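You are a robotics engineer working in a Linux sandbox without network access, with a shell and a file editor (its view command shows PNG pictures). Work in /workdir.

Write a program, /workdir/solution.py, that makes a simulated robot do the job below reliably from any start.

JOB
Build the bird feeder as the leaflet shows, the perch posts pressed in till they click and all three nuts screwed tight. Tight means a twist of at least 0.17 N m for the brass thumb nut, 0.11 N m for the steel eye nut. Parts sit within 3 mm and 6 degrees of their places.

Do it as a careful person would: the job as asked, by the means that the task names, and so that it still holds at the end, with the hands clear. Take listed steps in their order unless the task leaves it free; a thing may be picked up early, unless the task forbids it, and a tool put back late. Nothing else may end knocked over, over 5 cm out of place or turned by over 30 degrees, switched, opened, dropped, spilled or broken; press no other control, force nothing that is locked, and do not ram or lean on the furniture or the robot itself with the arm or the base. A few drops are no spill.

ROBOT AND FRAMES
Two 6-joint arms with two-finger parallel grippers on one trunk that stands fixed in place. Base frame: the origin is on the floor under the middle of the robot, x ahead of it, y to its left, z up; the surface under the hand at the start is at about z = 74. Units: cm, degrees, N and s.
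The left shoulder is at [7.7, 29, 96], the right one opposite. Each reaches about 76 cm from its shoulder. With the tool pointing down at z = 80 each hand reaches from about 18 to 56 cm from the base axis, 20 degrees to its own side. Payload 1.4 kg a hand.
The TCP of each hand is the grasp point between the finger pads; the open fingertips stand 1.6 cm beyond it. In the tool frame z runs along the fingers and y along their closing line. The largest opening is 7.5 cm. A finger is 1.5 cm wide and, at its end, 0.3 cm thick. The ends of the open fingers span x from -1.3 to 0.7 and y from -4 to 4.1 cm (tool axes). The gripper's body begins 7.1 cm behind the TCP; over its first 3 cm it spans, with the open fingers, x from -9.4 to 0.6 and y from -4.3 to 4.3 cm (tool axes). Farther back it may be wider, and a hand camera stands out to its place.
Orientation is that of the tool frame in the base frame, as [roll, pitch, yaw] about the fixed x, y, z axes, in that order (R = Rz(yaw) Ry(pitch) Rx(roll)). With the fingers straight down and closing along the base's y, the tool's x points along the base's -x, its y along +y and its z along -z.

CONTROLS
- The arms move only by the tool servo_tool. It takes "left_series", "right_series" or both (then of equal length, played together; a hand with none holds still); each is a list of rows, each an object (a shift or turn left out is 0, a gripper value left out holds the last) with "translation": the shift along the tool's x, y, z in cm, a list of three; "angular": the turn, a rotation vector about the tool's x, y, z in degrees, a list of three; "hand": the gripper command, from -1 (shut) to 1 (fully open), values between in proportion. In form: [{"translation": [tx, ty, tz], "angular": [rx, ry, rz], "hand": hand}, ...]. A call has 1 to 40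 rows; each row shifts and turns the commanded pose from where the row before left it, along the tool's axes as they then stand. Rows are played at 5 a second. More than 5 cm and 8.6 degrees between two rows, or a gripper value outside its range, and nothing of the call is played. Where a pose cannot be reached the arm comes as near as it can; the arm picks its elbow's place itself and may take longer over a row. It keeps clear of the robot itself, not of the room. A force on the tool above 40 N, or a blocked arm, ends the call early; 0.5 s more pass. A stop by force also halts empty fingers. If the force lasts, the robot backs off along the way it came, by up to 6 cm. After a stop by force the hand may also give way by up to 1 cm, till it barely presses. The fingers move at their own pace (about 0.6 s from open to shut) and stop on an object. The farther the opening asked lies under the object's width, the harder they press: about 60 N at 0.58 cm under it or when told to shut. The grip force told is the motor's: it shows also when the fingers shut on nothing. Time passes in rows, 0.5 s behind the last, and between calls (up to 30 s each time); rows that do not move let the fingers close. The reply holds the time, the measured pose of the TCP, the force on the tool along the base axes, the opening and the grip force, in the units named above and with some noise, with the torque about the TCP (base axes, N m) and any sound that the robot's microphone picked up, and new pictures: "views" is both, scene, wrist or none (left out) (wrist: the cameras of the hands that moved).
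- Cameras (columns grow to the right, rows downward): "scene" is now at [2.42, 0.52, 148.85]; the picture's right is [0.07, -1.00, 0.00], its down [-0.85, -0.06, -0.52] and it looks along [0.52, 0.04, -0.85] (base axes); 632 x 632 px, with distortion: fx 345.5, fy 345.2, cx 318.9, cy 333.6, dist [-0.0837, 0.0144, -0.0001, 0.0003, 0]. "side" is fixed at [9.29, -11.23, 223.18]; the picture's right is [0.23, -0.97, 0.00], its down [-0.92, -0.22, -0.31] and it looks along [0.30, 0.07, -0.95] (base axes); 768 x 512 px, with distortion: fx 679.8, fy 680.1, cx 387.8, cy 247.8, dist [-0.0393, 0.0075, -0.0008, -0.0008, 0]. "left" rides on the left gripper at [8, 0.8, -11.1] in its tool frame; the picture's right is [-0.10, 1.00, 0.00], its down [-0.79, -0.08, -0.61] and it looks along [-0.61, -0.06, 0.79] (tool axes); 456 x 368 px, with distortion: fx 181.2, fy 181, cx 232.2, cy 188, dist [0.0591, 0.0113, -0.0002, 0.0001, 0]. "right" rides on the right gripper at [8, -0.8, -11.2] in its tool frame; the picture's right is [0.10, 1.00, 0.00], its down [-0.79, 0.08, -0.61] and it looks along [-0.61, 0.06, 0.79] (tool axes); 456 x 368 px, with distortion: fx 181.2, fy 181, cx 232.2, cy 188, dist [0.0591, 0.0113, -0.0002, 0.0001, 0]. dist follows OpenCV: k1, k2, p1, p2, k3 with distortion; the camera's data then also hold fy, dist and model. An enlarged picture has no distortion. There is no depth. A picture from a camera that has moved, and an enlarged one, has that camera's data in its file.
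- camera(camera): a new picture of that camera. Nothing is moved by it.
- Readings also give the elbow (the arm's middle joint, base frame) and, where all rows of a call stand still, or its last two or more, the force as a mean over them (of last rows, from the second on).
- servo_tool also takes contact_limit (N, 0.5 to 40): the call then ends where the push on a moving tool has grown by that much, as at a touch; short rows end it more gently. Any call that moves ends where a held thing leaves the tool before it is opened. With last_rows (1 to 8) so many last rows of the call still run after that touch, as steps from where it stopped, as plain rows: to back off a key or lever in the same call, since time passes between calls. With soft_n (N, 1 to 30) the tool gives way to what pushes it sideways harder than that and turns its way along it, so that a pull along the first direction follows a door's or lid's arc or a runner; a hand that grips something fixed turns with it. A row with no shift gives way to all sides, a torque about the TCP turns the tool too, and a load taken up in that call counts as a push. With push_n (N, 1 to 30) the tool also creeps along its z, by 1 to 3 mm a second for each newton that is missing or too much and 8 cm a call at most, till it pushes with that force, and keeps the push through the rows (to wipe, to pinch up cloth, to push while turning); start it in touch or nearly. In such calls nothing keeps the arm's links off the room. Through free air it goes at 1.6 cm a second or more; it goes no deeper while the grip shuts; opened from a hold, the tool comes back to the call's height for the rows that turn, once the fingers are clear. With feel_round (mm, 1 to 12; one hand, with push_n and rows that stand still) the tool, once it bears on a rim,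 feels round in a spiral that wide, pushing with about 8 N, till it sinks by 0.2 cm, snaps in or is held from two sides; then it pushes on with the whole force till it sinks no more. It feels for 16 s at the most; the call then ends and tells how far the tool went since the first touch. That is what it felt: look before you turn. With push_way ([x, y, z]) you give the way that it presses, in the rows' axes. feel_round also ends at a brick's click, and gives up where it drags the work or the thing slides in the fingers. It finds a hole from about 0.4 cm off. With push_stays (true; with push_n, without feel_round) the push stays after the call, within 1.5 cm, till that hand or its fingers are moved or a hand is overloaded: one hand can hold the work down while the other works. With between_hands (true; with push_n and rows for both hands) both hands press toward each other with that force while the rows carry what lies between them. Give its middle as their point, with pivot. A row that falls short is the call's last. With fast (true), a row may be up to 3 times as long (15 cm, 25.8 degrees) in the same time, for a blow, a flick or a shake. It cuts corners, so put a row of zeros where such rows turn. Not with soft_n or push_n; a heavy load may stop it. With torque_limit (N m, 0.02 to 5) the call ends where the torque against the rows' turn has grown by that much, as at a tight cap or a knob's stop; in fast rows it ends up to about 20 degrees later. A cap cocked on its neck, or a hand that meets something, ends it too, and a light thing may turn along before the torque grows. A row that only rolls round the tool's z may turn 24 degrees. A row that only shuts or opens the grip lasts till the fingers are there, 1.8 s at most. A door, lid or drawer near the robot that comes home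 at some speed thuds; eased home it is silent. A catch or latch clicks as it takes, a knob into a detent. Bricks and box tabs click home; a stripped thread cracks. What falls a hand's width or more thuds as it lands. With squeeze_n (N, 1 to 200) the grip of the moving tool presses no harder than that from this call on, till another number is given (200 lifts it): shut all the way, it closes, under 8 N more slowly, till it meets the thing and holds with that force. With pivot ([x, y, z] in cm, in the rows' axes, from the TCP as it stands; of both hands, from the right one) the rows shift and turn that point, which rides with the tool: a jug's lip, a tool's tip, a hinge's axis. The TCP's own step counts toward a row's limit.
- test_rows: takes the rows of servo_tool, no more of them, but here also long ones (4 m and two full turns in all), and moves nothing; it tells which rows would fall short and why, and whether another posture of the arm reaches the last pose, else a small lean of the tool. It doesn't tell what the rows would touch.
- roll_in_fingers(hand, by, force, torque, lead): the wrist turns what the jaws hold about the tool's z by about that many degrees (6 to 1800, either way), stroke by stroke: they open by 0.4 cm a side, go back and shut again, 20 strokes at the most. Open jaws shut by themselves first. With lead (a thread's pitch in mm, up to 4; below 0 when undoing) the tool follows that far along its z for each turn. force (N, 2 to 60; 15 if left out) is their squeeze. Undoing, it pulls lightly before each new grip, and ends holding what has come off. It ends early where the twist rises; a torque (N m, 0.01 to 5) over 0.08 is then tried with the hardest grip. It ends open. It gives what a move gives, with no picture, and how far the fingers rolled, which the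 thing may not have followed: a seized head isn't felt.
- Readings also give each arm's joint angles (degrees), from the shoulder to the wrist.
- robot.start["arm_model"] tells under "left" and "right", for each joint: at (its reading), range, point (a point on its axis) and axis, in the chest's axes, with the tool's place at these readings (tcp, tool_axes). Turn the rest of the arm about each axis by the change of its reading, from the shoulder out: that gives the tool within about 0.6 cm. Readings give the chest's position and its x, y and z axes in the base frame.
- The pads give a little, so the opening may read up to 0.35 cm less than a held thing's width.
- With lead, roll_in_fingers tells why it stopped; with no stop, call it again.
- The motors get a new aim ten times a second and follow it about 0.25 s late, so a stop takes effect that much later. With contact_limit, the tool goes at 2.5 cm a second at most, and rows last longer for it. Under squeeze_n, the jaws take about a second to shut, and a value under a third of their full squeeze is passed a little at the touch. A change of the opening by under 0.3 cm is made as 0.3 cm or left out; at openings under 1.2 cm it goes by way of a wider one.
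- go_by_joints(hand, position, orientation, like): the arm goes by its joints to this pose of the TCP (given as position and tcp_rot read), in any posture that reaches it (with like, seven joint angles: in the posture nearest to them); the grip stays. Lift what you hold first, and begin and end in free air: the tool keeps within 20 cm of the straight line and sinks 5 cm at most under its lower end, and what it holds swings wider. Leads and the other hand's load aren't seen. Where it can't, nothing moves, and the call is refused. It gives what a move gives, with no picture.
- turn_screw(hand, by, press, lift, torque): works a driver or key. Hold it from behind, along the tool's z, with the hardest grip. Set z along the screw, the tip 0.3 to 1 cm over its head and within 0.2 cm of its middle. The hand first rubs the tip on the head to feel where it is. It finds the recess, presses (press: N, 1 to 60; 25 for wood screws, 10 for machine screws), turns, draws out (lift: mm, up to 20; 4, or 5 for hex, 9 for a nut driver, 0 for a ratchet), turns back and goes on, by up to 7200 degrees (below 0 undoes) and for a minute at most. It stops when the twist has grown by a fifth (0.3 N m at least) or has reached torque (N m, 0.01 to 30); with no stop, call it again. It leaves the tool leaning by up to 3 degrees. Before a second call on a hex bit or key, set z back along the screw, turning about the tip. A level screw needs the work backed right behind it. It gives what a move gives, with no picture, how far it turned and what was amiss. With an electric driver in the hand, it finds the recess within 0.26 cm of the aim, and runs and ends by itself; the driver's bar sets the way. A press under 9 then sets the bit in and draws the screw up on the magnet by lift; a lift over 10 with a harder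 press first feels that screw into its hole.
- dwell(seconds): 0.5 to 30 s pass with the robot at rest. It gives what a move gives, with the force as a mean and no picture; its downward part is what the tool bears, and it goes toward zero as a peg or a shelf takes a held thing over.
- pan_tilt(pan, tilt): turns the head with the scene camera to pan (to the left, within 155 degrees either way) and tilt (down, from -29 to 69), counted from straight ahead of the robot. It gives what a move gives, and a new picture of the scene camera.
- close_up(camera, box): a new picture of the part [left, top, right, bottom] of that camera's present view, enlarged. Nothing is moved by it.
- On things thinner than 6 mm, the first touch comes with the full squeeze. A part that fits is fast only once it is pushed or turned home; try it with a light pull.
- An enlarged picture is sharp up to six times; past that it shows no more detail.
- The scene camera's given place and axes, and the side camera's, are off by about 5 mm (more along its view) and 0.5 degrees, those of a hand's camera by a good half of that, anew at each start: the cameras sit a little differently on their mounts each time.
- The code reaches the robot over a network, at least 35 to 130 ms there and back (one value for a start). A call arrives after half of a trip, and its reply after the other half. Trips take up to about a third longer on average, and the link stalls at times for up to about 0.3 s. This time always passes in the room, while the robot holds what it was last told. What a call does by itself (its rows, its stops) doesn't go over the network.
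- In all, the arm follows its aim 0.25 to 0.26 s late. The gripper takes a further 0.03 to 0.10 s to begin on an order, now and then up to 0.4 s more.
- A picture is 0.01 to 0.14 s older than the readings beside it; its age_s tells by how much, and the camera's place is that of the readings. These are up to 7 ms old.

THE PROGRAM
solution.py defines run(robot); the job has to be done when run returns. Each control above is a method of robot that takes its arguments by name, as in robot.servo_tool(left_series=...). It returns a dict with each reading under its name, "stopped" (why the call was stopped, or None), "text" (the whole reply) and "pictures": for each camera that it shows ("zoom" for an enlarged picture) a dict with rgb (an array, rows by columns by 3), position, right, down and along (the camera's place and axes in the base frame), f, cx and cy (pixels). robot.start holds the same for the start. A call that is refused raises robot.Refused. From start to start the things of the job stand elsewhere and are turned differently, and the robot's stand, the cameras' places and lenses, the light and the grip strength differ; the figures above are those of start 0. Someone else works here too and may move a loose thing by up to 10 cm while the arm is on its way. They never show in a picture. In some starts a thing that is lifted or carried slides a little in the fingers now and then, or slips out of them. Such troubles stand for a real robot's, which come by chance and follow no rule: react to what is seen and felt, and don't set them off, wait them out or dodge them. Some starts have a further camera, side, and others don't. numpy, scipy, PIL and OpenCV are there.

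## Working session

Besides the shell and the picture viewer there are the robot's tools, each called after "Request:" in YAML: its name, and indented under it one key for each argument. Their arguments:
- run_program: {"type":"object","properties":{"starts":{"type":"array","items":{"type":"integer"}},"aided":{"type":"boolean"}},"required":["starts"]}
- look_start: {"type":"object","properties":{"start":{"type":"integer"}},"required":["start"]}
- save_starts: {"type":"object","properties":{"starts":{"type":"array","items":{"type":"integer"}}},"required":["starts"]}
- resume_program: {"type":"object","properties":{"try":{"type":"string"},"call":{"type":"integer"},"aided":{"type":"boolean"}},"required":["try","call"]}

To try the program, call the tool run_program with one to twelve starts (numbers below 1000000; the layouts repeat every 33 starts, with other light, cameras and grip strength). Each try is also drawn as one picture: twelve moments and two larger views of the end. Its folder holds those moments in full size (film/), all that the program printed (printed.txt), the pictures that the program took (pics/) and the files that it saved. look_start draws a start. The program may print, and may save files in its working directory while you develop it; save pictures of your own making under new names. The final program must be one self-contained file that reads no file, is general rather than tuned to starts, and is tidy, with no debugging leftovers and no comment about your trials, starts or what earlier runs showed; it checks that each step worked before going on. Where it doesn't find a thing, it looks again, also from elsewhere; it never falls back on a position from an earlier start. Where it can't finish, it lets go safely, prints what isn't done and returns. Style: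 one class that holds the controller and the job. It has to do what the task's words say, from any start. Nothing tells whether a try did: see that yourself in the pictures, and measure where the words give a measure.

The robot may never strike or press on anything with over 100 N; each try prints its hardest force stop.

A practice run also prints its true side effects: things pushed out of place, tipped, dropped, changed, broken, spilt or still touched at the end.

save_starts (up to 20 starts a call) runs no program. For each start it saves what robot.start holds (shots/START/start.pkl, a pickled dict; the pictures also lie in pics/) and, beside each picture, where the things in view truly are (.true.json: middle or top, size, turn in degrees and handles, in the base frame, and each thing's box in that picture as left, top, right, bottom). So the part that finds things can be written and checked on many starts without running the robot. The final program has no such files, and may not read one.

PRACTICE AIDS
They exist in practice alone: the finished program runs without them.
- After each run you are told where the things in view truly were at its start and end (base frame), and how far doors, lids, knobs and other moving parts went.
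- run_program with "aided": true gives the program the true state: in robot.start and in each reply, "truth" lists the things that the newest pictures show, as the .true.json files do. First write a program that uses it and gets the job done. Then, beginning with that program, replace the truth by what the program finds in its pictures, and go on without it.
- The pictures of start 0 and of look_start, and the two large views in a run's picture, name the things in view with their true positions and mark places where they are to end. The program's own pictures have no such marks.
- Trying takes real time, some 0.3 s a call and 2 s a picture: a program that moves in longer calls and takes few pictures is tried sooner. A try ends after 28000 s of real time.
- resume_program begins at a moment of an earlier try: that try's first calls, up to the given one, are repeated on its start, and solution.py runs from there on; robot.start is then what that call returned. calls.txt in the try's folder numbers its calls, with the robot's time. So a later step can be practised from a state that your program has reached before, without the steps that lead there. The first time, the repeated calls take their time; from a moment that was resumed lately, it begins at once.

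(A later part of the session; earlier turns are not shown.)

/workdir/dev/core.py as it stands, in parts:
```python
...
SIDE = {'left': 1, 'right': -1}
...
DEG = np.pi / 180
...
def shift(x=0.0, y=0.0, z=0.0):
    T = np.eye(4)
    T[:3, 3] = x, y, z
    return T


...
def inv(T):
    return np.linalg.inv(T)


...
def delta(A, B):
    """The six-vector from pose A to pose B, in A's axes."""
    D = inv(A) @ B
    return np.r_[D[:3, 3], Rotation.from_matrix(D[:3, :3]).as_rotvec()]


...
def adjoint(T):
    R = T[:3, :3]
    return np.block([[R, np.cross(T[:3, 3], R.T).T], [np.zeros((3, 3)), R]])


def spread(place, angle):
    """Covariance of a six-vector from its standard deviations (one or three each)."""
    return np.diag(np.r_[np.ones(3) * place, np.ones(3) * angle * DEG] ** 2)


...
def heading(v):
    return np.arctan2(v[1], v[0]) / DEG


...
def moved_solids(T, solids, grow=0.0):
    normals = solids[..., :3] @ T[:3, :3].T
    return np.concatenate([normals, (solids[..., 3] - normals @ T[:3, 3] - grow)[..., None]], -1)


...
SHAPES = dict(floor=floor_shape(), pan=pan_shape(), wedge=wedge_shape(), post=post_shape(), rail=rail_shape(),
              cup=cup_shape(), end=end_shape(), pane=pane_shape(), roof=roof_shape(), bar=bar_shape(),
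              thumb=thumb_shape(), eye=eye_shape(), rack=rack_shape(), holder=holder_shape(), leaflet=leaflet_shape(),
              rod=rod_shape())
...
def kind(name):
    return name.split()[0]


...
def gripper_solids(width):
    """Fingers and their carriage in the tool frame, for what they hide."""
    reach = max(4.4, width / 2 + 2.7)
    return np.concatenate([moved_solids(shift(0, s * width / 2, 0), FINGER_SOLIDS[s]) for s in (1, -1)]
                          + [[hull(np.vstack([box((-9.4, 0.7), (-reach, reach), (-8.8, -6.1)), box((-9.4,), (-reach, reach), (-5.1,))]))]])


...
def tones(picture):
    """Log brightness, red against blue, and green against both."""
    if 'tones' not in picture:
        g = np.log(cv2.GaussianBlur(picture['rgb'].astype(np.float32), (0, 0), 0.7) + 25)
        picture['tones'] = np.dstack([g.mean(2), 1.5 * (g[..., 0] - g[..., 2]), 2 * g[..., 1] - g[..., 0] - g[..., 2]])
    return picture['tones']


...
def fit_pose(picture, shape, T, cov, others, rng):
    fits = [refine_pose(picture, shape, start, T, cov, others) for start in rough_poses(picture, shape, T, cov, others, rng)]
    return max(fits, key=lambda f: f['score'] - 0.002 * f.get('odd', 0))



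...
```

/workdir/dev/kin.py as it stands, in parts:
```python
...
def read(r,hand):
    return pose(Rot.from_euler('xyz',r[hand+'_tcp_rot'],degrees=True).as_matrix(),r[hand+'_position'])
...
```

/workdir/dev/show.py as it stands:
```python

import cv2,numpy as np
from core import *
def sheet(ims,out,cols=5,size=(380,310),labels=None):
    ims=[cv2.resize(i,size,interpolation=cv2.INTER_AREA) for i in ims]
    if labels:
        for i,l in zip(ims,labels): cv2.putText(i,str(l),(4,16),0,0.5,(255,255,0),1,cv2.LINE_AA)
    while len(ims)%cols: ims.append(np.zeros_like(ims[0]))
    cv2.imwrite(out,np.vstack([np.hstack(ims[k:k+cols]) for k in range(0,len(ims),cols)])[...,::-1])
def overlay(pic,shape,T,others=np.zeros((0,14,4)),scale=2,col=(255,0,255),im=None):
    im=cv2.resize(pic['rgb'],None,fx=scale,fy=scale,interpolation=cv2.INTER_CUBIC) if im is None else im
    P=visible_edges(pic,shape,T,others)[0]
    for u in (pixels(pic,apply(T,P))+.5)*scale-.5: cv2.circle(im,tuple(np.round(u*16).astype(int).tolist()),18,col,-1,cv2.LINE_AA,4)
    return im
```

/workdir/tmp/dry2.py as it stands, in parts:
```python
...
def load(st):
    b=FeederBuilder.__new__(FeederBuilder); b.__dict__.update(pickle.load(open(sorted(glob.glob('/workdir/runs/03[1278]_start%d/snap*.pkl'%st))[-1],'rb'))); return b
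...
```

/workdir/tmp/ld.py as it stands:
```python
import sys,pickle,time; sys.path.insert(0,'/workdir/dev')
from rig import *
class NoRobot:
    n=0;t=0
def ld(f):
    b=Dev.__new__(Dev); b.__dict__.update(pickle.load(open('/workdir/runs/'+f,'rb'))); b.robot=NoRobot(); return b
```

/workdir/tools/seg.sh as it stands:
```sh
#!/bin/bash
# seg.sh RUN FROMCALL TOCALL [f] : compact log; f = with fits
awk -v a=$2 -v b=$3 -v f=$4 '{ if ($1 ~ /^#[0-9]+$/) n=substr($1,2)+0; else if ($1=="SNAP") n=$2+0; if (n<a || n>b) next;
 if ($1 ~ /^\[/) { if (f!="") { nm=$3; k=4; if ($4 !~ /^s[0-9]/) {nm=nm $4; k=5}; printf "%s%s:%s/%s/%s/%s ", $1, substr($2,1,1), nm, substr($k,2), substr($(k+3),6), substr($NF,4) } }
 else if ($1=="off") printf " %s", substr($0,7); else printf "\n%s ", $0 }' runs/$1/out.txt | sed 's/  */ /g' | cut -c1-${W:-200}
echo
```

View /workdir/tmp/a.jpg

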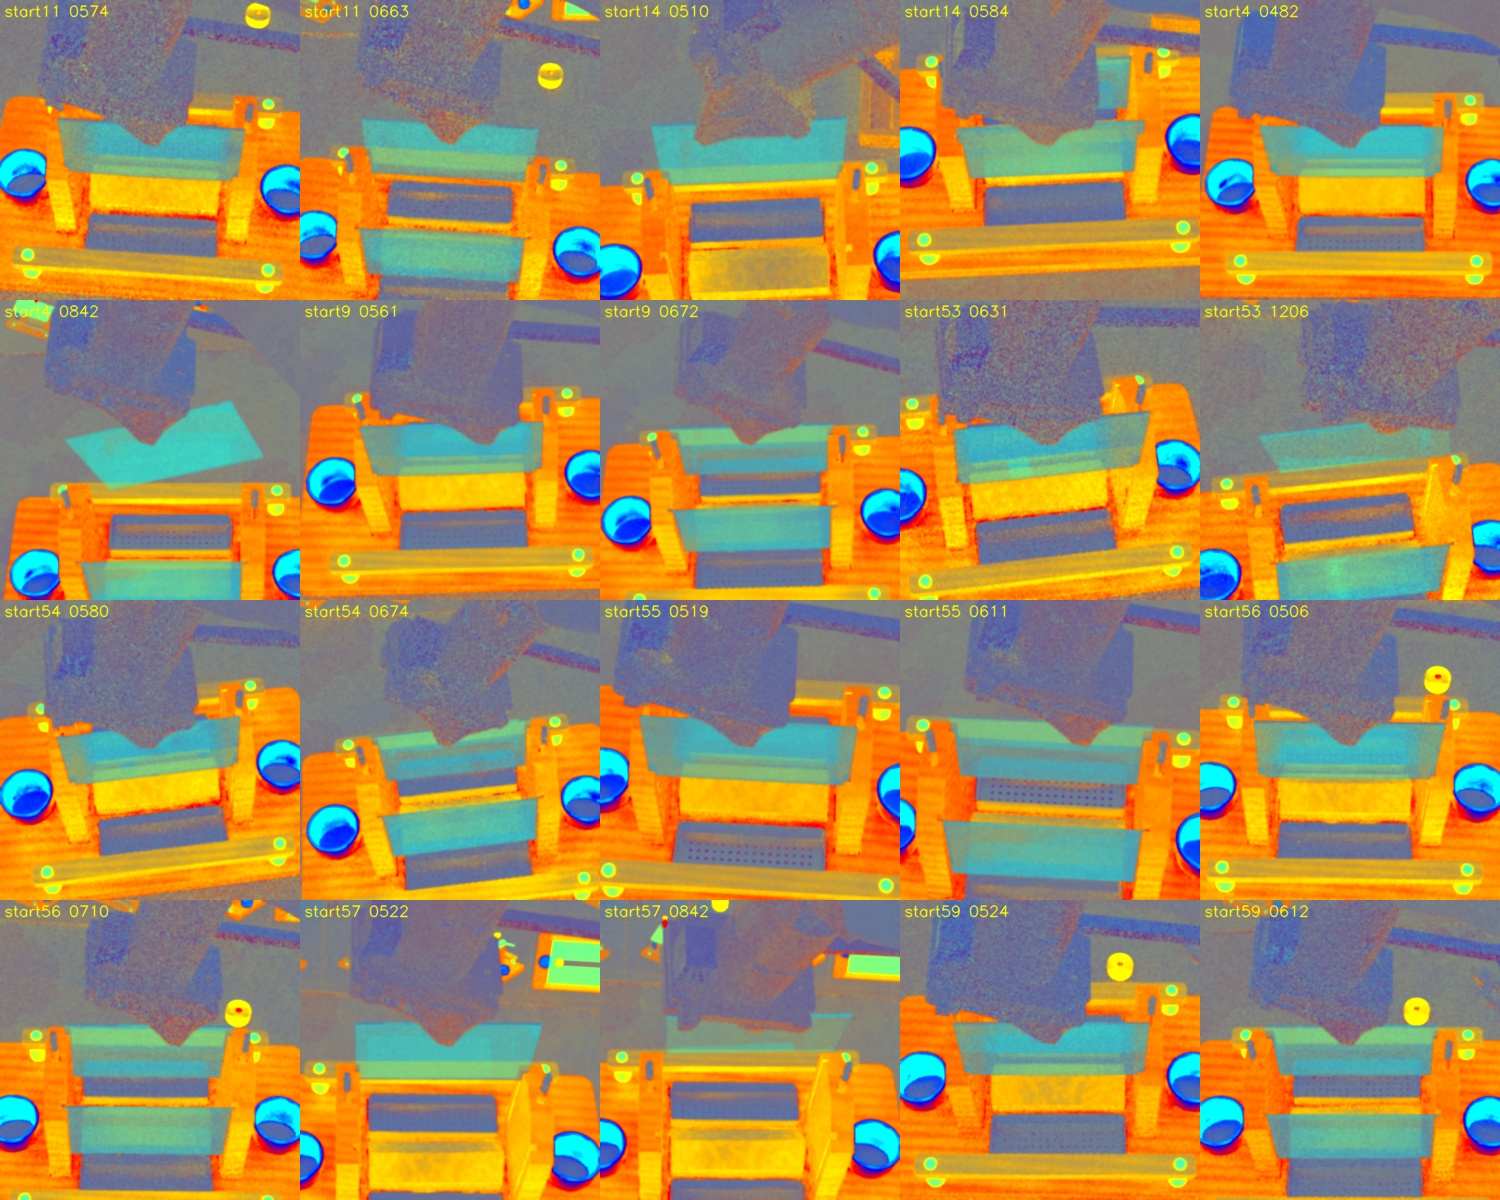

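```bash
cd /workdir && cat > tmp/tint4.py <<'EOF'
exec(open('/workdir/tmp/ld.py').read())
from show import *
import collections
rows=[f for f,c in pickle.load(open('/workdir/tmp/panes.pkl','rb')) if c=='scene']
by=collections.defaultdict(list)
for f in rows: by[f.split('/')[3]].append(f)
def glass_only(pic,tone):
    t=cv2.GaussianBlur(tones(pic),(0,0),1.5)-tone
    g=0.3*np.clip((t[...,2]-0.25*np.maximum(t[...,1],0)-0.005)/0.05,0,1).astype(np.float32)
    return dict({k:pic[k] for k in ('rgb','f','cx','cy')},tones=np.dstack([g,0*g,0*g]))
orig=core.visible_edges
def outl(*a):
    r=orig(*a); return tuple(x[r[2]] for x in r)
rng=np.random.default_rng(0); ims=[];L=[]
pick=sys.argv[1:]
for r,fs in by.items():
    if pick and r not in pick: continue
    tone=pickle.load(open(sorted(glob.glob('/workdir/runs/'+r+'/snap*.pkl'))[-1],'rb'))['table_tone']['scene']
    first={}; out=[]
    for f in fs:
        p=pickle.load(open(f,'rb')); n=p['name']; P=p['poses']; V=inv(p['view'])
        h=min(SIDE,key=lambda h:np.linalg.norm(P[h][:3,3]-P[n][:3,3]))
        G=first.setdefault(n,inv(P[h])@P[n]); T=V@P[h]@G
        A=adjoint(inv(G)@shift(0,0,0.5)); cov=6*A@spread((0.4,0.02,0.4),(0.2,8,0.2))@A.T+spread(0.05,0.3)
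        scr=np.concatenate([moved_solids(V@P[m],SHAPES[kind(m)]['solids'],0.12) for m in P if m not in SIDE and m!=n and kind(m) in('end','pane')]+[moved_solids(V@P[h],gripper_solids(p['width'][h]),0.5)])
        f0=fit_pose(p['pic'],SHAPES['pane'],T,cov,scr,rng)
        core.visible_edges=outl; g=glass_only(p['pic'],tone)
        f1=fit_pose(g,SHAPES['pane'],T,cov,scr,rng); core.visible_edges=orig
        d=lambda x:delta(T@shift(0,0,0),x['pose'])
        out.append('%s old %.2f/%d [%.2f %.2f %.1f] new %.2f/%d [%.2f %.2f %.1f]'%(f[-8:-4],f0['score'],f0['count'],*d(f0)[[0,2]],d(f0)[4]/DEG,f1['score'],f1['count'],*d(f1)[[0,2]],d(f1)[4]/DEG))
        im=(0.5*p['pic']['rgb']+g['tones'][...,:1]*400*np.array([0,1,0.6])).clip(0,255).astype(np.uint8)
        ims.append(overlay(p['pic'],SHAPES['pane'],f1['pose'],scr,1,im=im)); L.append('%s %s %.2f'%(r[9:],f[-8:-4],f1['score']))
    print(r); print('\n'.join(out))
k=np.linspace(0,len(ims)-1,min(20,len(ims))).astype(int)
sheet([ims[i] for i in k],'/workdir/tmp/a.jpg',5,(300,300),[L[i] for i in k])
EOF
python3 tmp/tint4.py 041_start53 041_start57
```

```text
041_start53
0614 old 0.86/101 [0.02 0.24 -0.3] new 0.69/91 [0.12 -0.72 -0.5]
0631 old 0.86/93 [0.09 0.30 -0.0] new 0.63/84 [-0.02 0.19 -0.6]
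0648 old 0.89/81 [0.03 0.29 -0.1] new 0.80/65 [-0.12 0.16 -0.2]
0651 old 0.94/58 [-0.06 0.23 0.7] new 0.77/51 [-0.21 0.09 1.0]
0654 old 0.71/50 [-0.18 0.39 1.6] new 0.80/47 [-0.14 0.18 1.0]
0691 old 0.74/107 [-0.34 -0.35 4.9] new 0.76/99 [-0.37 -0.62 5.0]
0708 old 0.75/99 [-0.50 -0.32 4.9] new 0.77/94 [-0.55 -0.63 5.1]
0725 old 0.73/101 [-0.50 -0.31 4.8] new 0.76/95 [-0.55 -0.61 5.1]
0742 old 0.76/102 [-0.43 -0.35 4.9] new 0.77/96 [-0.47 -0.63 5.1]
0759 old 0.70/99 [-0.27 -0.33 4.9] new 0.74/91 [-0.31 -0.67 5.0]
0776 old 0.73/96 [-0.51 -0.36 4.8] new 0.76/67 [-0.39 -0.13 4.8]
0793 old 0.73/98 [-0.46 -0.37 4.8] new 0.81/67 [-0.39 -0.16 5.5]
0810 old 0.72/94 [-0.45 -0.40 4.9] new 0.83/62 [-0.34 -0.05 4.6]
0827 old 0.72/93 [-0.46 -0.40 5.1] new 0.81/61 [-0.40 -0.20 5.8]
0844 old 0.73/93 [-0.46 -0.41 5.1] new 0.81/61 [-0.36 -0.12 4.5]
0861 old 0.73/94 [-0.45 -0.44 5.1] new 0.81/62 [-0.36 -0.17 4.6]
0906 old 0.67/101 [-0.47 -0.45 5.4] new 0.78/69 [-0.37 -0.21 5.8]
0923 old 0.70/101 [-0.61 -0.24 5.2] new 0.75/67 [-0.57 -0.22 6.3]
0940 old 0.72/98 [-0.48 -0.35 5.1] new 0.80/65 [-0.41 -0.17 5.5]
0957 old 0.72/93 [-0.49 -0.39 5.3] new 0.83/60 [-0.39 -0.11 6.0]
0974 old 0.73/93 [-0.56 -0.40 5.2] new 0.82/61 [-0.46 -0.08 4.4]
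0991 old 0.73/92 [-0.44 -0.35 5.3] new 0.81/60 [-0.33 -0.07 5.3]
1008 old 0.73/92 [-0.57 -0.37 5.4] new 0.82/61 [-0.46 -0.11 5.7]
1053 old 0.35/129 [-0.03 -0.29 -1.0] new 0.76/99 [-1.10 -1.11 10.8]
1070 old 0.18/141 [-1.99 -3.52 23.8] new 0.73/93 [-1.07 -1.05 10.8]
1087 old 0.39/116 [-0.11 -0.06 -1.1] new 0.67/81 [-1.10 -1.01 10.1]
1118 old 0.66/138 [-1.11 -0.87 10.7] new 0.68/115 [-1.16 -1.07 10.8]
1135 old 0.69/124 [-1.08 -0.85 10.5] new 0.72/102 [-1.16 -1.01 10.9]
1152 old 0.70/111 [-1.01 -0.86 10.1] new 0.70/90 [-1.07 -1.06 10.2]
1155 old 0.46/81 [-0.76 -0.61 12.3] new 0.67/63 [-1.62 -0.73 11.8]
1158 old 0.52/122 [-0.24 -3.91 11.3] new 0.64/57 [-1.64 -0.58 10.9]
1189 old 0.63/92 [-2.07 -2.33 16.9] new 0.67/79 [-1.74 -1.18 15.9]
1206 old 0.75/79 [-1.77 -1.02 15.8] new 0.75/72 [-1.80 -1.08 16.0]
1223 old 0.26/90 [-3.14 -4.91 36.6] new 0.76/64 [-1.79 -0.98 15.8]
041_start57
0505 old 0.75/107 [0.22 0.12 0.0] new 0.75/102 [0.21 -0.16 0.1]
0522 old 0.81/95 [0.23 -0.03 0.0] new 0.73/89 [0.21 -0.27 0.3]
0539 old 0.83/83 [0.21 0.06 -0.0] new 0.65/65 [0.24 -0.01 0.2]
0542 old 0.71/57 [0.28 0.29 -0.0] new 0.63/51 [0.34 0.27 -0.1]
0573 old 0.55/87 [0.23 0.15 0.3] new 0.57/76 [0.28 0.29 0.3]
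0590 old 0.60/88 [0.34 -1.65 -0.9] new 0.56/73 [0.37 0.02 0.2]
0607 old 0.77/65 [0.14 -3.31 0.7] new 0.66/56 [0.24 0.24 0.4]
0610 old 0.62/13 [2.57 -2.04 -6.7] new 0.59/22 [0.41 0.39 -0.8]
0641 old 0.55/91 [0.39 -3.69 -0.7] new 0.55/69 [0.34 0.14 -0.0]
0658 old 0.60/83 [0.18 -1.38 -0.9] new 0.57/59 [0.21 0.40 0.2]
0675 old 0.83/56 [0.19 -3.42 -0.3] new 0.66/43 [0.23 0.38 0.3]
0706 old 0.50/70 [0.28 0.21 0.5] new 0.54/63 [0.33 0.25 0.2]
0723 old 0.61/25 [0.20 0.22 0.3] new 0.42/24 [0.18 0.08 0.5]
0740 old 0.50/23 [0.61 0.48 -2.4] new 0.37/19 [0.34 0.22 -0.2]
0743 old 0.73/9 [4.13 0.48 -55.9] new 0.33/17 [-0.11 0.05 3.3]
0774 old 0.51/70 [0.22 0.20 0.6] new 0.55/62 [0.25 0.27 0.5]
0791 old 0.60/80 [0.24 -2.08 0.1] new 0.56/47 [0.25 0.16 0.6]
0808 old 0.56/63 [0.21 0.08 0.5] new 0.53/56 [0.26 0.18 0.1]
0825 old 0.59/57 [0.22 0.07 0.2] new 0.58/51 [0.24 0.15 0.5]
0842 old 0.52/44 [0.28 -0.05 -0.2] new 0.59/39 [0.30 0.21 0.3]
0845 old 0.50/12 [3.32 -1.17 -8.3] new 0.44/15 [0.55 0.48 -1.9]
```

View /workdir/tmp/a.jpg

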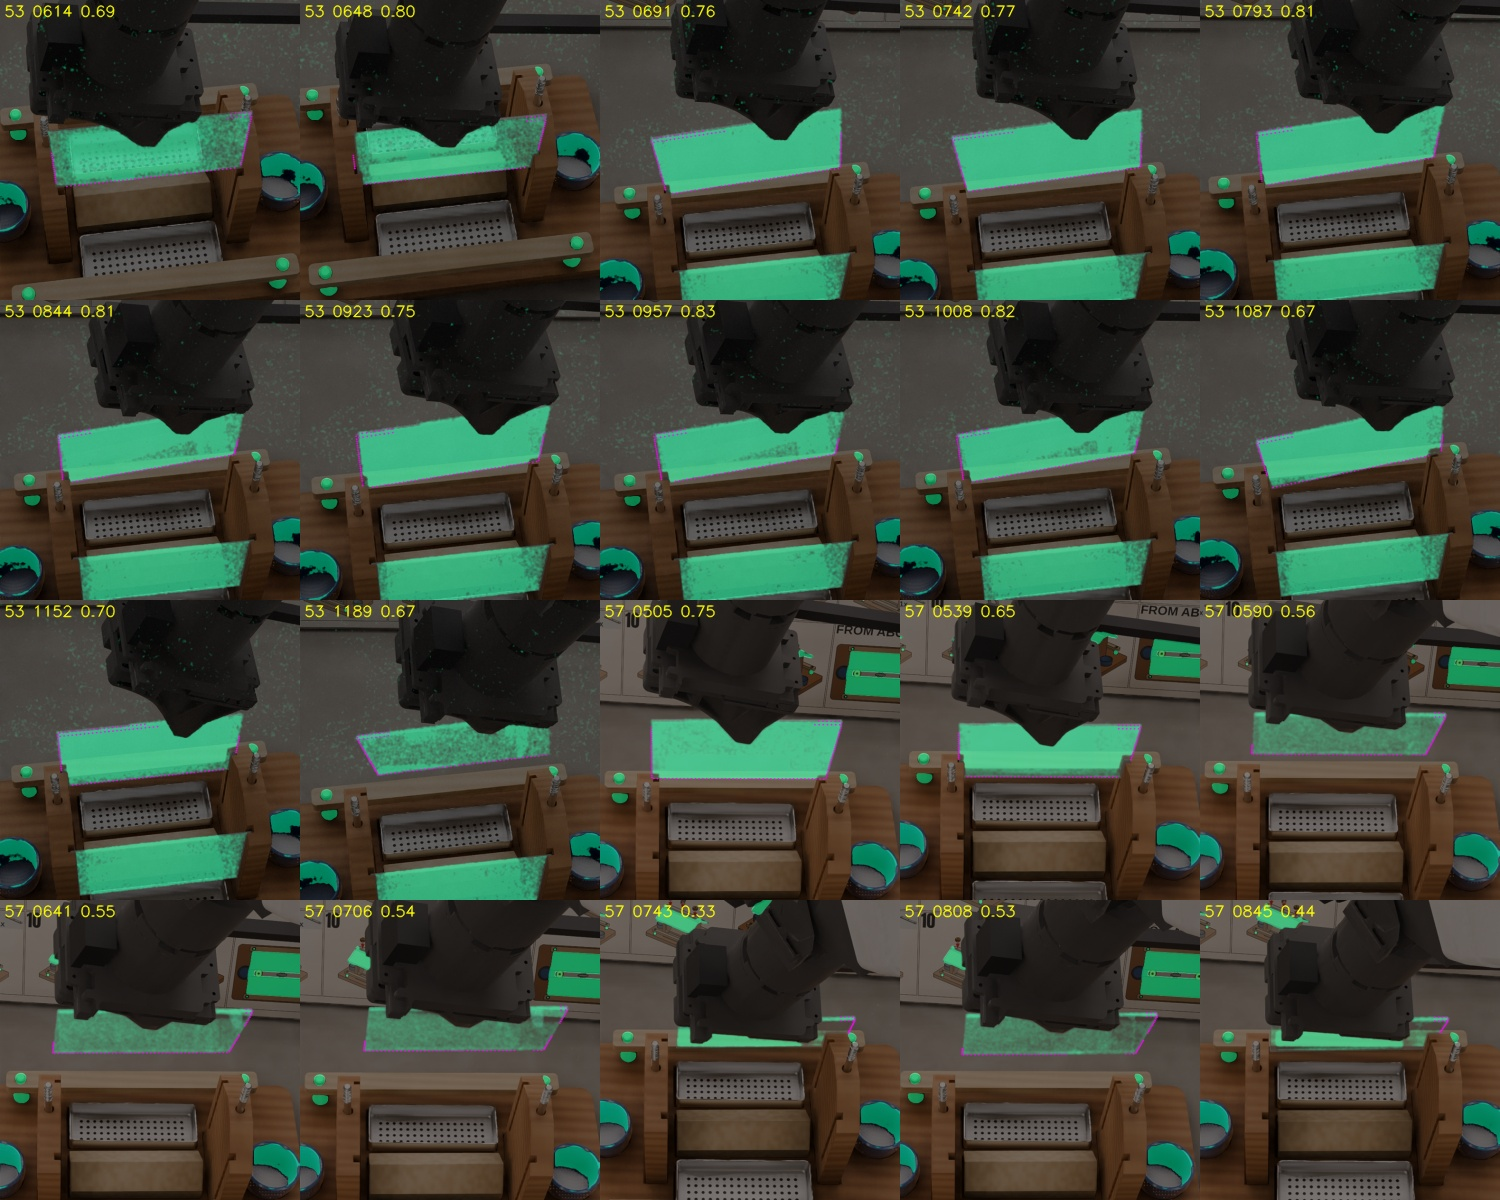

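```bash
cd /workdir && python3 - <<'EOF'
import json,glob
for s in range(33):
    fs=glob.glob(f'shots/{s}/pics/*scene*.true.json')+glob.glob(f'shots/{s}/*scene*.true.json')
    if not fs: print(s,'none'); continue
    t=json.load(open(fs[0])); t=t if isinstance(t,list) else t.get('things',t)
    for x in (t if isinstance(t,list) else t.values()):
        if 'floor' in str(x.get('name','')): print(s,{k:v for k,v in x.items() if k in('middle','turn','turn_deg','top')})
EOF
cat src/60_room.py | sed -n 1,135p
```

```text
0 {}
1 {}
2 {}
3 {}
4 {}
5 {}
6 {}
7 {}
8 {}
9 {}
10 {}
11 {}
12 {}
13 {}
14 {}
15 {}
16 {}
17 {}
18 {}
19 {}
20 none
21 none
22 none
23 none
24 none
25 none
26 none
27 none
28 none
29 none
30 none
31 none
32 none

    # ------------------------------------------------------------ making room

    def loose_parts(self, sort=None):
        return [n for n in self.things if kind(n) in PLACES and n not in self.seat and sort in (None, kind(n))]

    def lanes(self, name, ways):
        """For some ways to drag the floor or the rack: what lies in each lane, and what it costs to clear it."""
        outline = self.footprint(name, self.pose(name))[:, 0]
        blockers, costs = [[] for _ in ways], np.zeros(len(ways))
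        for other in [n for n in self.things if self.parent[n] is None and n != name]:
            footprint = self.footprint(other, self.pose(other))[:, 0]
            needed = min(1.2, gaps_between(outline, footprint)[0] - 0.15)
            for k in np.flatnonzero(gaps_between(outline, footprint, ways[:, :2]) < needed):
                blockers[k].append(other)
                costs[k] += dict(holder=3.5, roof=4, end=4, rail=3.5, bar=3, floor=np.inf, rack=np.inf, leaflet=np.inf).get(kind(other), 2)
        for k, way in enumerate(ways):
            if min(cv2.pointPolygonTest(self.table, (float(x), float(y)), True) for x, y in outline + way[:2]) < -3.5:
                costs[k] = np.inf
        return blockers, costs

    def handle(self, name, way):
        """The best hold to drag the floor or the rack by: on itself, or on a part that stands in it."""
        best, middle = None, self.pose(name)[:3, 3]
        for part in [n for n in self.group(name) if n == name or (kind(n) in ('pan', 'rail', 'end', 'pane') and (n in self.seat or name == 'rack'))]:
            bottom = middle[2] + (HOLLOW[name] if part == name else self.shape(name)['size'][2])
            G, widths, costs = grasps(part, [ground_under(self.pose(part), bottom)])
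            lever = np.abs(np.cross((self.pose(part) @ G)[:, :3, 3] - middle, unit(way))[:, 2])
            move = self.best_hold(part, (G, widths, costs + 0.2 * lever), self.obstacles([name] * (part == name)), True, way)
            if move and (not best or move['cost'] < best['cost']):
                best = move
        return best

    def clear_lane(self, name, way, blockers):
        outline = self.footprint(name, self.pose(name))
        for other in blockers:
            self.set_aside(other, [cv2.convexHull(np.vstack([outline, outline + np.float32(way[:2])]))])

    def drag(self, name, way, blockers=()):
        """Slides the floor or the rack over the table, once the things in its lane are out of the way."""
        goal = self.pose(name)[:3, 3] + way
        self.clear_lane(name, way, blockers)
        move = self.handle(name, way)
        self.note('drag', name, way, move and (move['name'], move['hand'], move['cost']))
        if not move:
            raise Trouble(f'there is no hold on the {name}')
        hand = move['hand']
        self.close_on(move)
        for _ in range(12):
            left, before = (goal - self.pose(name)[:3, 3]) * [1, 1, 0], self.pose(hand)[:3, 3]
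            if np.linalg.norm(left) < 0.8:
                break
            stopped = self.slide(hand, left * min(1, 4 / np.linalg.norm(left)), 0.8)
            self.value[name] = shift(*(self.pose(hand)[:3, 3] - before) * [1, 1, 0]) @ self.value[name]
            self.loosen(name, 0.3 * self.slack(name))
            self.follow(name)
            self.note('dragged', self.pose(name)[:3, 3], heading(self.pose(name)[:2, 0]), self.reply[hand + '_force'])
            self.insist(stopped)
            if np.linalg.norm((goal - self.pose(name)[:3, 3])[:2]) > np.linalg.norm(left) - 0.3:
                break
        self.glide(hand, self.pose(hand))
        self.grip(hand, max(move['opening'], 1.25))
        self.lift(hand)
        self.follow(name)

    def set_aside(self, name, lanes=()):
        """Moves a loose thing to a free spot on the table, off some lanes."""
        hand = self.parent[name] if self.parent[name] in SIDE else None
        if name == 'holder':
            self.home.setdefault(name, self.pose(name))
        for rest in rests(name)[1::-1] if kind(name) == 'post' else self.ways_to_rest(name):
            goal = self.table_goal(name, rest, lanes=lanes)
            target = hand and self.destination(hand, goal)
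            if target is not None:
                return self.put_down(hand, target)
            move = not hand and self.move_to(name, goal)
            if move:
                return self.carry_out(move)
        raise Trouble(f'there is no place to put {name}')

    def ease(self, stand, ways, trouble, rate):
        """Drags the floor or the rack along the way that lessens trouble() most, if one is worth its
        length (at some rate) and the clearing of its lane.  True if it did."""
        self.follow(stand)
        T, (blockers, costs) = self.value[stand], self.lanes(stand, ways)
        costs += 1.5 + rate * np.linalg.norm(ways, axis=1) + self.setbacks * self.rng.random(len(ways))
        least, best = trouble(), None
        for k in np.argsort(costs):
            if costs[k] < least - 5 * rate:
                self.value[stand] = shift(*ways[k] - unit(ways[k])) @ T    # a drag may fall a little short
                cost = costs[k] + trouble()
                self.value[stand] = T
                if cost < least - 2 * rate and self.handle(stand, ways[k]):
                    least, best = cost, k
        if best is not None:
            self.home.update({stand: T} if stand == 'rack' and stand not in self.home else {})
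            self.drag(stand, ways[best], blockers[best])
        return best is not None

    def centre_floor(self):
        """Slides the floor to where both hands reach all of it."""
        def awkward():
            T = self.pose('floor')
            return 0.9 * max(T[0, 3] + 5 * abs(T[0, 0]) - 41, 0) + 0.25 * max(abs(T[1, 3]) - 4, 0)

        self.ease('floor', box(range(0, -30, -1), range(-13, 14, 2), (0,)), awkward, 0.03)

    def bring_floor_in_reach(self, name):
        """Slides the floor if the hands can hardly put a part into it where it stands."""
        def trouble():
            return 2 * min(NO_WAY, *self.placing_costs(name).values())

        if trouble() > 11:
            self.ease('floor', box((0, 3, -3, -6, -9, -13, -17, -21), (0, 4, -4, 8, -8), (0,))[1:], trouble, 0.2)

    def hold_cost(self, name, way=(0, 0, 0), skip=()):
        """The cost of the best hold on a part, were it shifted some way."""
        T = self.value[name]
        self.value[name] = shift(*way) @ T
        hold = self.can_take(name, skip)
        self.value[name] = T
        return hold['cost'] if hold else NO_WAY

    def fingertips_on(self, hand, name, spot):
        """The tool poses within a hand's reach in which its shut fingertips hover over a spot, just clear of a part and the table."""
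        facing = shift(*spot) @ turn(2, heading(spot - [6, 30 * SIDE[hand], 0]) + np.arange(0, 360, 15))
        tools = facing[:, None, None] @ turn(1, np.r_[180:140:-8, 140:112:-2.5])[:, None] @ turn(2, np.arange(0, 360, 15)) @ shift(0.1, 0, -1.5)
        tools = shift(0, 0, self.shape(name)['size'].min() + 1) @ tools[joint_room(self.angles_for(hand, tools)) > 3]
        for _ in range(7 * bool(len(tools))):
            tools[:, 2, 3] -= gripper_gaps(hand, tools, 0, self.solids_at(name, self.pose(name)))[0] - 0.15
        return tools

    def best_rake(self, name):
        """The best way to slide a part toward the middle of the table with the shut fingertips, or None.  They
        had better catch behind an edge than merely press on it."""
```

```bash
cd /workdir && python3 - <<'EOF'
exec(open('/workdir/tmp/ld.py').read())
seen={}
for d in sorted(glob.glob('/workdir/runs/0[34]*_start*')):
    s=int(d.split('start')[1])%33; fs=sorted(glob.glob(d+'/snap*.pkl'))
    if not fs: continue
    v=pickle.load(open(fs[-1],'rb'))['value']
    if 'floor' in v: seen[s]=(d[-12:],v['floor'][:2,3].round(0),round(heading(v['floor'][:2,0])%180))
for s in sorted(seen): print(s,seen[s])
EOF
sed -n 1,130p src/35_search.py
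```

```text
0 ('s/031_start0', array([54., 11.]), 88)
1 ('s/039_start1', array([38.,  1.]), 89)
2 ('s/031_start2', array([43., 15.]), 97)
3 ('s/038_start3', array([38., -2.]), 90)
4 ('s/033_start4', array([41.,  5.]), 90)
5 ('s/039_start5', array([47.,  6.]), 86)
6 ('s/039_start6', array([53.,  3.]), 90)
7 ('s/038_start7', array([37.,  5.]), 88)
8 ('s/031_start8', array([43.,  3.]), 88)
9 ('s/033_start9', array([38.,  5.]), 91)
10 ('/031_start10', array([42.,  1.]), 86)
11 ('/038_start11', array([44., -1.]), 86)
12 ('/039_start12', array([66., 10.]), 92)
13 ('/038_start13', array([48., -0.]), 81)
14 ('/033_start14', array([40.,  3.]), 93)
15 ('/032_start15', array([50.,  4.]), 92)
16 ('/038_start16', array([45.,  3.]), 178)
17 ('/032_start17', array([47.,  0.]), 9)
18 ('/038_start18', array([43., -2.]), 90)
19 ('/032_start19', array([49.,  4.]), 93)
20 ('/041_start53', array([39., -2.]), 97)
21 ('/041_start54', array([39.,  5.]), 98)
22 ('/041_start55', array([39.,  0.]), 86)
23 ('/041_start56', array([44., -2.]), 87)
24 ('/041_start57', array([38., -7.]), 90)
25 ('/040_start25', array([47., -8.]), 91)
26 ('/041_start59', array([37.,  4.]), 88)
27 ('/037_start27', array([47.,  7.]), 91)
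28 ('/037_start28', array([38., 13.]), 89)
29 ('/037_start29', array([42., 13.]), 92)
30 ('/040_start30', array([45., 11.]), 92)
31 ('/037_start31', array([46.,  1.]), 90)

    # ------------------------------------------------------------ finding things

    def learn_table(self, picture):
        """Notes how the table looks to a camera."""
        on_table = np.zeros(picture['rgb'].shape[:2], np.uint8)
        blot(on_table, picture, apply(inv(self.pose(self.eye(picture['camera']))), box((28, 66), (-48, 48), (TABLE,))), 1)
        seen = tones(picture)[on_table > 0][::7]
        seen = seen[seen[:, 0] > np.percentile(seen[:, 0], 85) - 0.5]
        tone = np.median(seen, 0)
        for _ in range(4):
            tone = np.median(seen[np.argsort(np.abs(seen - tone)[:, 1:].sum(1))[:len(seen) // 2]], 0)
        self.table_tone[picture['camera']] = tone

    def learn_extent(self, picture):
        """Notes the usable part of the table: what the things span, and what is seen to be bare in front of them."""
        outline = np.vstack([self.footprint(n, self.pose(n)) for n in self.things])
        ahead = np.arange(max(outline[..., 0].min(), 20), 18, -1.0)
        uv = pixels(picture, apply(inv(self.pose('scene')), box(ahead, range(-36, 37, 4), (TABLE,))))
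        off = sample(tones(picture), uv.reshape(len(ahead), -1, 2)) - self.table_tone['scene']
        bare = (np.abs(off) < [0.35, 0.1, 0.06]).all(2).mean(1) > 0.8
        edge = ahead[np.argmin(np.r_[bare[:-1], False])] + 2
        front = np.float32([[[edge, -36]], [[edge, 36]]])[:2 * (edge < ahead[0])]
        self.table = cv2.convexHull(np.vstack([outline, front]))

    def unexplained(self, picture, things):
        """A mask of what the robot and some known things do not hide."""
        view = inv(self.pose(self.eye(picture['camera'])))
        mask = np.ones(picture['rgb'].shape[:2], np.uint8)
        blot(mask, picture, apply(view, PLATE), 0, 4)
        for name in things:
            T = view @ self.pose(name)
            for piece in self.shape(name)['pieces']:
                blot(mask, picture, apply(T, piece), 0, 1 + 0.3 * picture['f'] / max(T[2, 3], 10))
        for h in SIDE:
            F = self.true_links(h)
            bodies = [apply(F[link], corners) for link, corners, _ in ARM_PIECES[h] + [(6, CARRIAGE, None)] if h != picture['camera']]
            for s in (1, -1):
                bodies.append(apply(F[6] @ shift(0, s * self.width[h] / 2, 0), FINGER_CORNERS * [1, s, 1]))
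            for corners in bodies:
                blot(mask, picture, apply(view, corners), 0, 4 + 0.015 * picture['f'] * (picture['camera'] == 'scene'))
        return mask > 0

    def search(self, picture, names, any_way_up=False, on_floor=False):
        """Looks in a picture for those of the named things whose place is not known: on the table, or
        else on the feeder's floor."""
        camera, view = picture['camera'], self.pose(self.eye(picture['camera']))
        relative = tones(picture) - self.table_tone[camera]
        striking = standing_out(picture, picture['f'] / (1.2 * (view[2, 3] - TABLE)))
        in_area = np.zeros(relative.shape[:2], np.uint8)
        blot(in_area, picture, apply(inv(view), apply(self.pose('floor'), SHAPES['floor']['corners']) if on_floor else AREA), 1)
        likes, matches = {}, {}
        for name in [n for n in names if n not in self.things]:
            shape, colour = self.shape(name), self.shape(name)['colour']
            if colour not in likes:
                likes[colour] = likeness(relative, colour) * (striking if colour in ('steel', 'paper') else 1)
            beds = ['floor'] + ['pan'] * (colour != 'steel') if on_floor else []
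            like, free = likes[colour], self.unexplained(picture, [n for n in self.things if kind(n) not in beds])
            places = [T for T in self.slots(name) if name == 'rack' or
                      sample(like, pixels(picture, apply(inv(view) @ T, shape['edges'][None, :, :3]))).mean() > 0.1]
            if any(self.confirm(name, camera, [T], 0.25, 1.5, 0.4) for T in places) or (kind(name) == 'pane' and not any_way_up):
                continue
            ways = rests(name)[:None if any_way_up or kind(name) == 'post' else 1]
            if on_floor:
                ways = [shift(0, 0, SHAPES['floor']['size'][2]) @ T for T in ways]
            elif kind(name) == 'end' and not any_way_up:
                ways = [shift(0, 0, HOLLOW['rack']) @ T for T in ways]
            keys = []
            for area, window in patches(free & (in_area > 0) & (like > 0.4), 3)[:10]:
                scale = picture['f'] / apply(inv(view), ground(picture, view, (window[:2] + window[2:]) / 2, TABLE))[2]
                if area > 0.05 * np.prod(np.sort(shape['size'])[1:]) * scale ** 2:
                    key = (kind(name),) + tuple(window)
                    if key not in matches:
                        matches[key] = match_shape(picture, view, shape, ways, window, like, free)
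                    keys += [key] if matches[key] and matches[key][0][0] > 0.45 else []
            for key in sorted(keys, key=lambda key: 0.2 * self.times_missed(name, matches[key][0][1]) - matches[key][0][0])[:3]:
                poses, best = [], matches[key][0][0]
                for score, T in matches.pop(key):
                    if score > best - 0.15 and all(self.differ(T, other) for other in poses):
                        poses.append(T)
                matches[key] = []
                if self.confirm(name, camera, poses[:4], 0.25 + 0.02 * shape['size'].max(), 4, 0.66 - 0.3 * best):
                    break

    def times_missed(self, name, T):
        """How often a thing of this kind has turned out not to be near a pose."""
        return sum(sort == kind(name) and np.linalg.norm(middle - apply(T, self.shape(name)['middle'])) < 3 for sort, middle in self.mirages)

    def differ(self, A, B):
        far, turned = apart(A, B)
        return far > 0.8 or turned > 20

    def slots(self, name):
        """Free places in the rack or holder where a thing may stand."""
        if name == 'rack':
            return [self.pose(n) @ inv(SLOTS['end'][0]) for n in self.things if kind(n) == 'end']
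        stand = STANDS.get(kind(name))
        places = [self.pose(stand) @ T for T in SLOTS[kind(name)]] if stand in self.things else []
        return [T for T in places if not self.taken(name, T)]

    def taken(self, name, T):
        """Whether a known thing already is where another would be at T."""
        middle = apply(T, self.shape(name)['middle'])
        for other in [n for n in self.things if kind(n) != 'rod']:
            planes = moved_solids(self.pose(other), self.shape(other)['solids'], 0.25 * (other not in HOLLOW))
            if np.linalg.norm(apply(self.pose(other), self.shape(other)['middle']) - middle) < 1.5 or (planes @ [*middle, 1]).max(1).min() < 0:
                return True
        return False

    def settle_in_stands(self):
        """Ties what stands in a slot to its rack or holder."""
        for name in self.things:
            stand = STANDS.get(kind(name))
            if stand in self.things and self.parent[name] is None:
                for slot in SLOTS[kind(name)]:
                    T = self.nearest_alike(name, self.pose(stand) @ slot, self.pose(name))
                    far, turned = apart(T, self.pose(name))
                    if far < 1.5 and turned < 10:
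                        self.loosen(name, spread((0, 0, 0.3), 1))
                        self.attach(name, stand)
                        self.measure(name, stand, inv(self.pose(stand)) @ T, spread((0.15, 0.15, 0.03), 1.5))

    def nearest_alike(self, name, T, near):
        """Of the poses in which a thing looks as it does at T, the one nearest to another."""
        R = T[:3, :3].T @ near[:3, :3]
        yaw = heading((R[0, 0] + R[1, 1], R[1, 0] - R[0, 1]))
        span = self.shape(name)['headings']
        return T @ turn(2, yaw if kind(name) in ROUND else span * round(yaw / span))

    def confirm(self, name, camera, poses, place, yaw, needed):
```

```bash
cd /workdir && awk '/^#655 /,/^#700 /' runs/041_start56/out.txt | grep -v "floor s\|end . s" | cut -c1-190 | head -70
```

```text
(no output)
```

```bash
cd /workdir && W=330 tools/seg.sh 041_start56 640 700 f | sed 's/\[[0-9]*\].:\(floor\|end.\)[^ ]* //g' | tail -32; W=1500 tools/seg.sh 041_start56 670 690 f | sed 's/\[[0-9]*\].:\(floor\|end.\)[^ ]* //g' | cut -c1-420
```

```text
#646 753s before closing [-0.07 -0.05 -0.04 -0. 0. 0. ] [2.0, -1.1, -0.2] 
#647 754s closed 0.22 0.3 [481]r:pane1/0.71/0.13/1 
#649 756s in hand [ 0.05 0.01 0.06 -0.1 0.08 0.16] 
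#650 756s carry pane 1 zmax 97 [484]r:ALL/0.59/0.13/1 [488]r:pane1/0.58/0.06/1 [492]s:pane1/0.90/0.07/1 [495]r
#662 772s probed 0.73 [-1.1, -0.5, -0.3] [-0.03, -0.02, -0.02] [509]s:pane1/0.86/0.09/2 [513]r:pane1/0.61/0.04/1 [515]r:end1/0.00/0.00
#668 775s lowered None [-1.1, 0.3, 0.0] off [ 0.04 0.02 5.86 0.04 -0.03 5.9 ][524]s:pane1/0.87/0.03/1 off [ 0.04 -0.03 5.87 0.04 -0.07 5.91]
#671 778s lowered None [1.0, 1.0, 0.1] off [-0.01 0.02 1.88 -0.01 -0.04 1.91][527]s:pane1/0.87/0.03/2 off [-0.01 0.07 1.88 -0.01 0.02 1.91]
#674 780s lowered None [-0.3, -0.3, -0.8] off [-0.04 0.06 0.11 -0.04 0.01 0.15][530]s:pane1/0.85/0.08/2 off [-0.04 0.01 0.14 -0.04 -0.03 0.18][535]s:pane1/0.78/0.09/1 [536]r:floor/0.
#683 783s left at [True] False [551]s:pane1/0.80/0.20/1 off [-0.09 0.33 0.57 -0.09 0.32 0.62]
#685 791s left at [True, True] False 
#686 791s as seated 0.8002517180082556 0.7120225255502274 0.01710955929011955 
#686 791s SETBACK pane 1 does not sit in its place [('install', 2941), ('carry_out', 2331), ('deliver', 2338), ('fit_in', 2490), ('check_seat', 2522)] 
SNAP 686 setback t=791 wall 1405 cpu 94 {'servo_tool': 912, 'pan_tilt': 2, 'close_up': 394, 'go_by_joints': 1} [553]s:roof/0.86/0.03/0 [555]s:rack/0.71/0.07/2 [557]s:pane1/0.84/0.13/1 [558]s:pane2/0.71/0.04/1 [559]s:rail1/0.91/0.06/0 [560]s:rail2/0.72/0.04/
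missing [] 
#695 791s MOVE pane 1 left fit cost 0.5 w0.3 tilt 15 slant 0 to [39.51 -1.95 78.04] grasp at [ 0.15 -0. 6.97] [575]l:ALL/0.71/0.11/0 [577]l:pane1/0.89/0.34/5 [578]l:pane1/0.60/0.13/1 [579]l:pane1/0.62/0.02/0 


#671 778s lowered None [1.0, 1.0, 0.1] off [-0.01 0.02 1.88 -0.01 -0.04 1.91][527]s:pane1/0.87/0.03/2 off [-0.01 0.07 1.88 -0.01 0.02 1.91]
#674 780s lowered None [-0.3, -0.3, -0.8] off [-0.04 0.06 0.11 -0.04 0.01 0.15][530]s:pane1/0.85/0.08/2 off [-0.04 0.01 0.14 -0.04 -0.03 0.18][535]s:pane1/0.78/0.09/1 [539]r:pane1/0.46/0.19/2 [543]r:pane1/0.00/0.00/0 [547]r:pane1/0.82/0.46/8 off [-0.09 0.21 0.73 -0.09 0.21 0.84]
#683 783s left at [True] False [551]s:pane1/0.80/0.20/1 off [-0.09 0.33 0.57 -0.09 0.32 0.62]
#685 791s left at [True, True] False 
#686 791s as seated 0.8002517180082556 0.7120225255502274 0.01710955929011955 
#686 791s SETBACK pane 1 does not sit in its place [('install', 2941), ('carry_out', 2331), ('deliver', 2338), ('fit_in', 2490), ('check_seat', 2522)] 
SNAP 686 setback t=791 wall 1405 cpu 94 {'servo_tool': 912, 'pan_tilt': 2, 'close_up': 394, 'go_by_joints': 1} [553]s:roof/0.86/0.03/0 [555]s:rack/0.71/0.07/2 [557]s:pane1/0.84/0.13/1 [558]s:pane2/0.71/0.04/1 [559]s:rail1/0.91/0.06/0 [560]s:rail2/0.72/0.04/0 [561]s:holder/0.90/0.01/0 [562]s:wedge/0.00/0.00/0 [563]s:cup1/0.88/0.08/1 [564]s:cup2/0.93/0.06/1 [565]s:post2/0.67/0.03/1 [566]s:post3/0.80/0.03/1 [567]s:post4
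missing [] 
```

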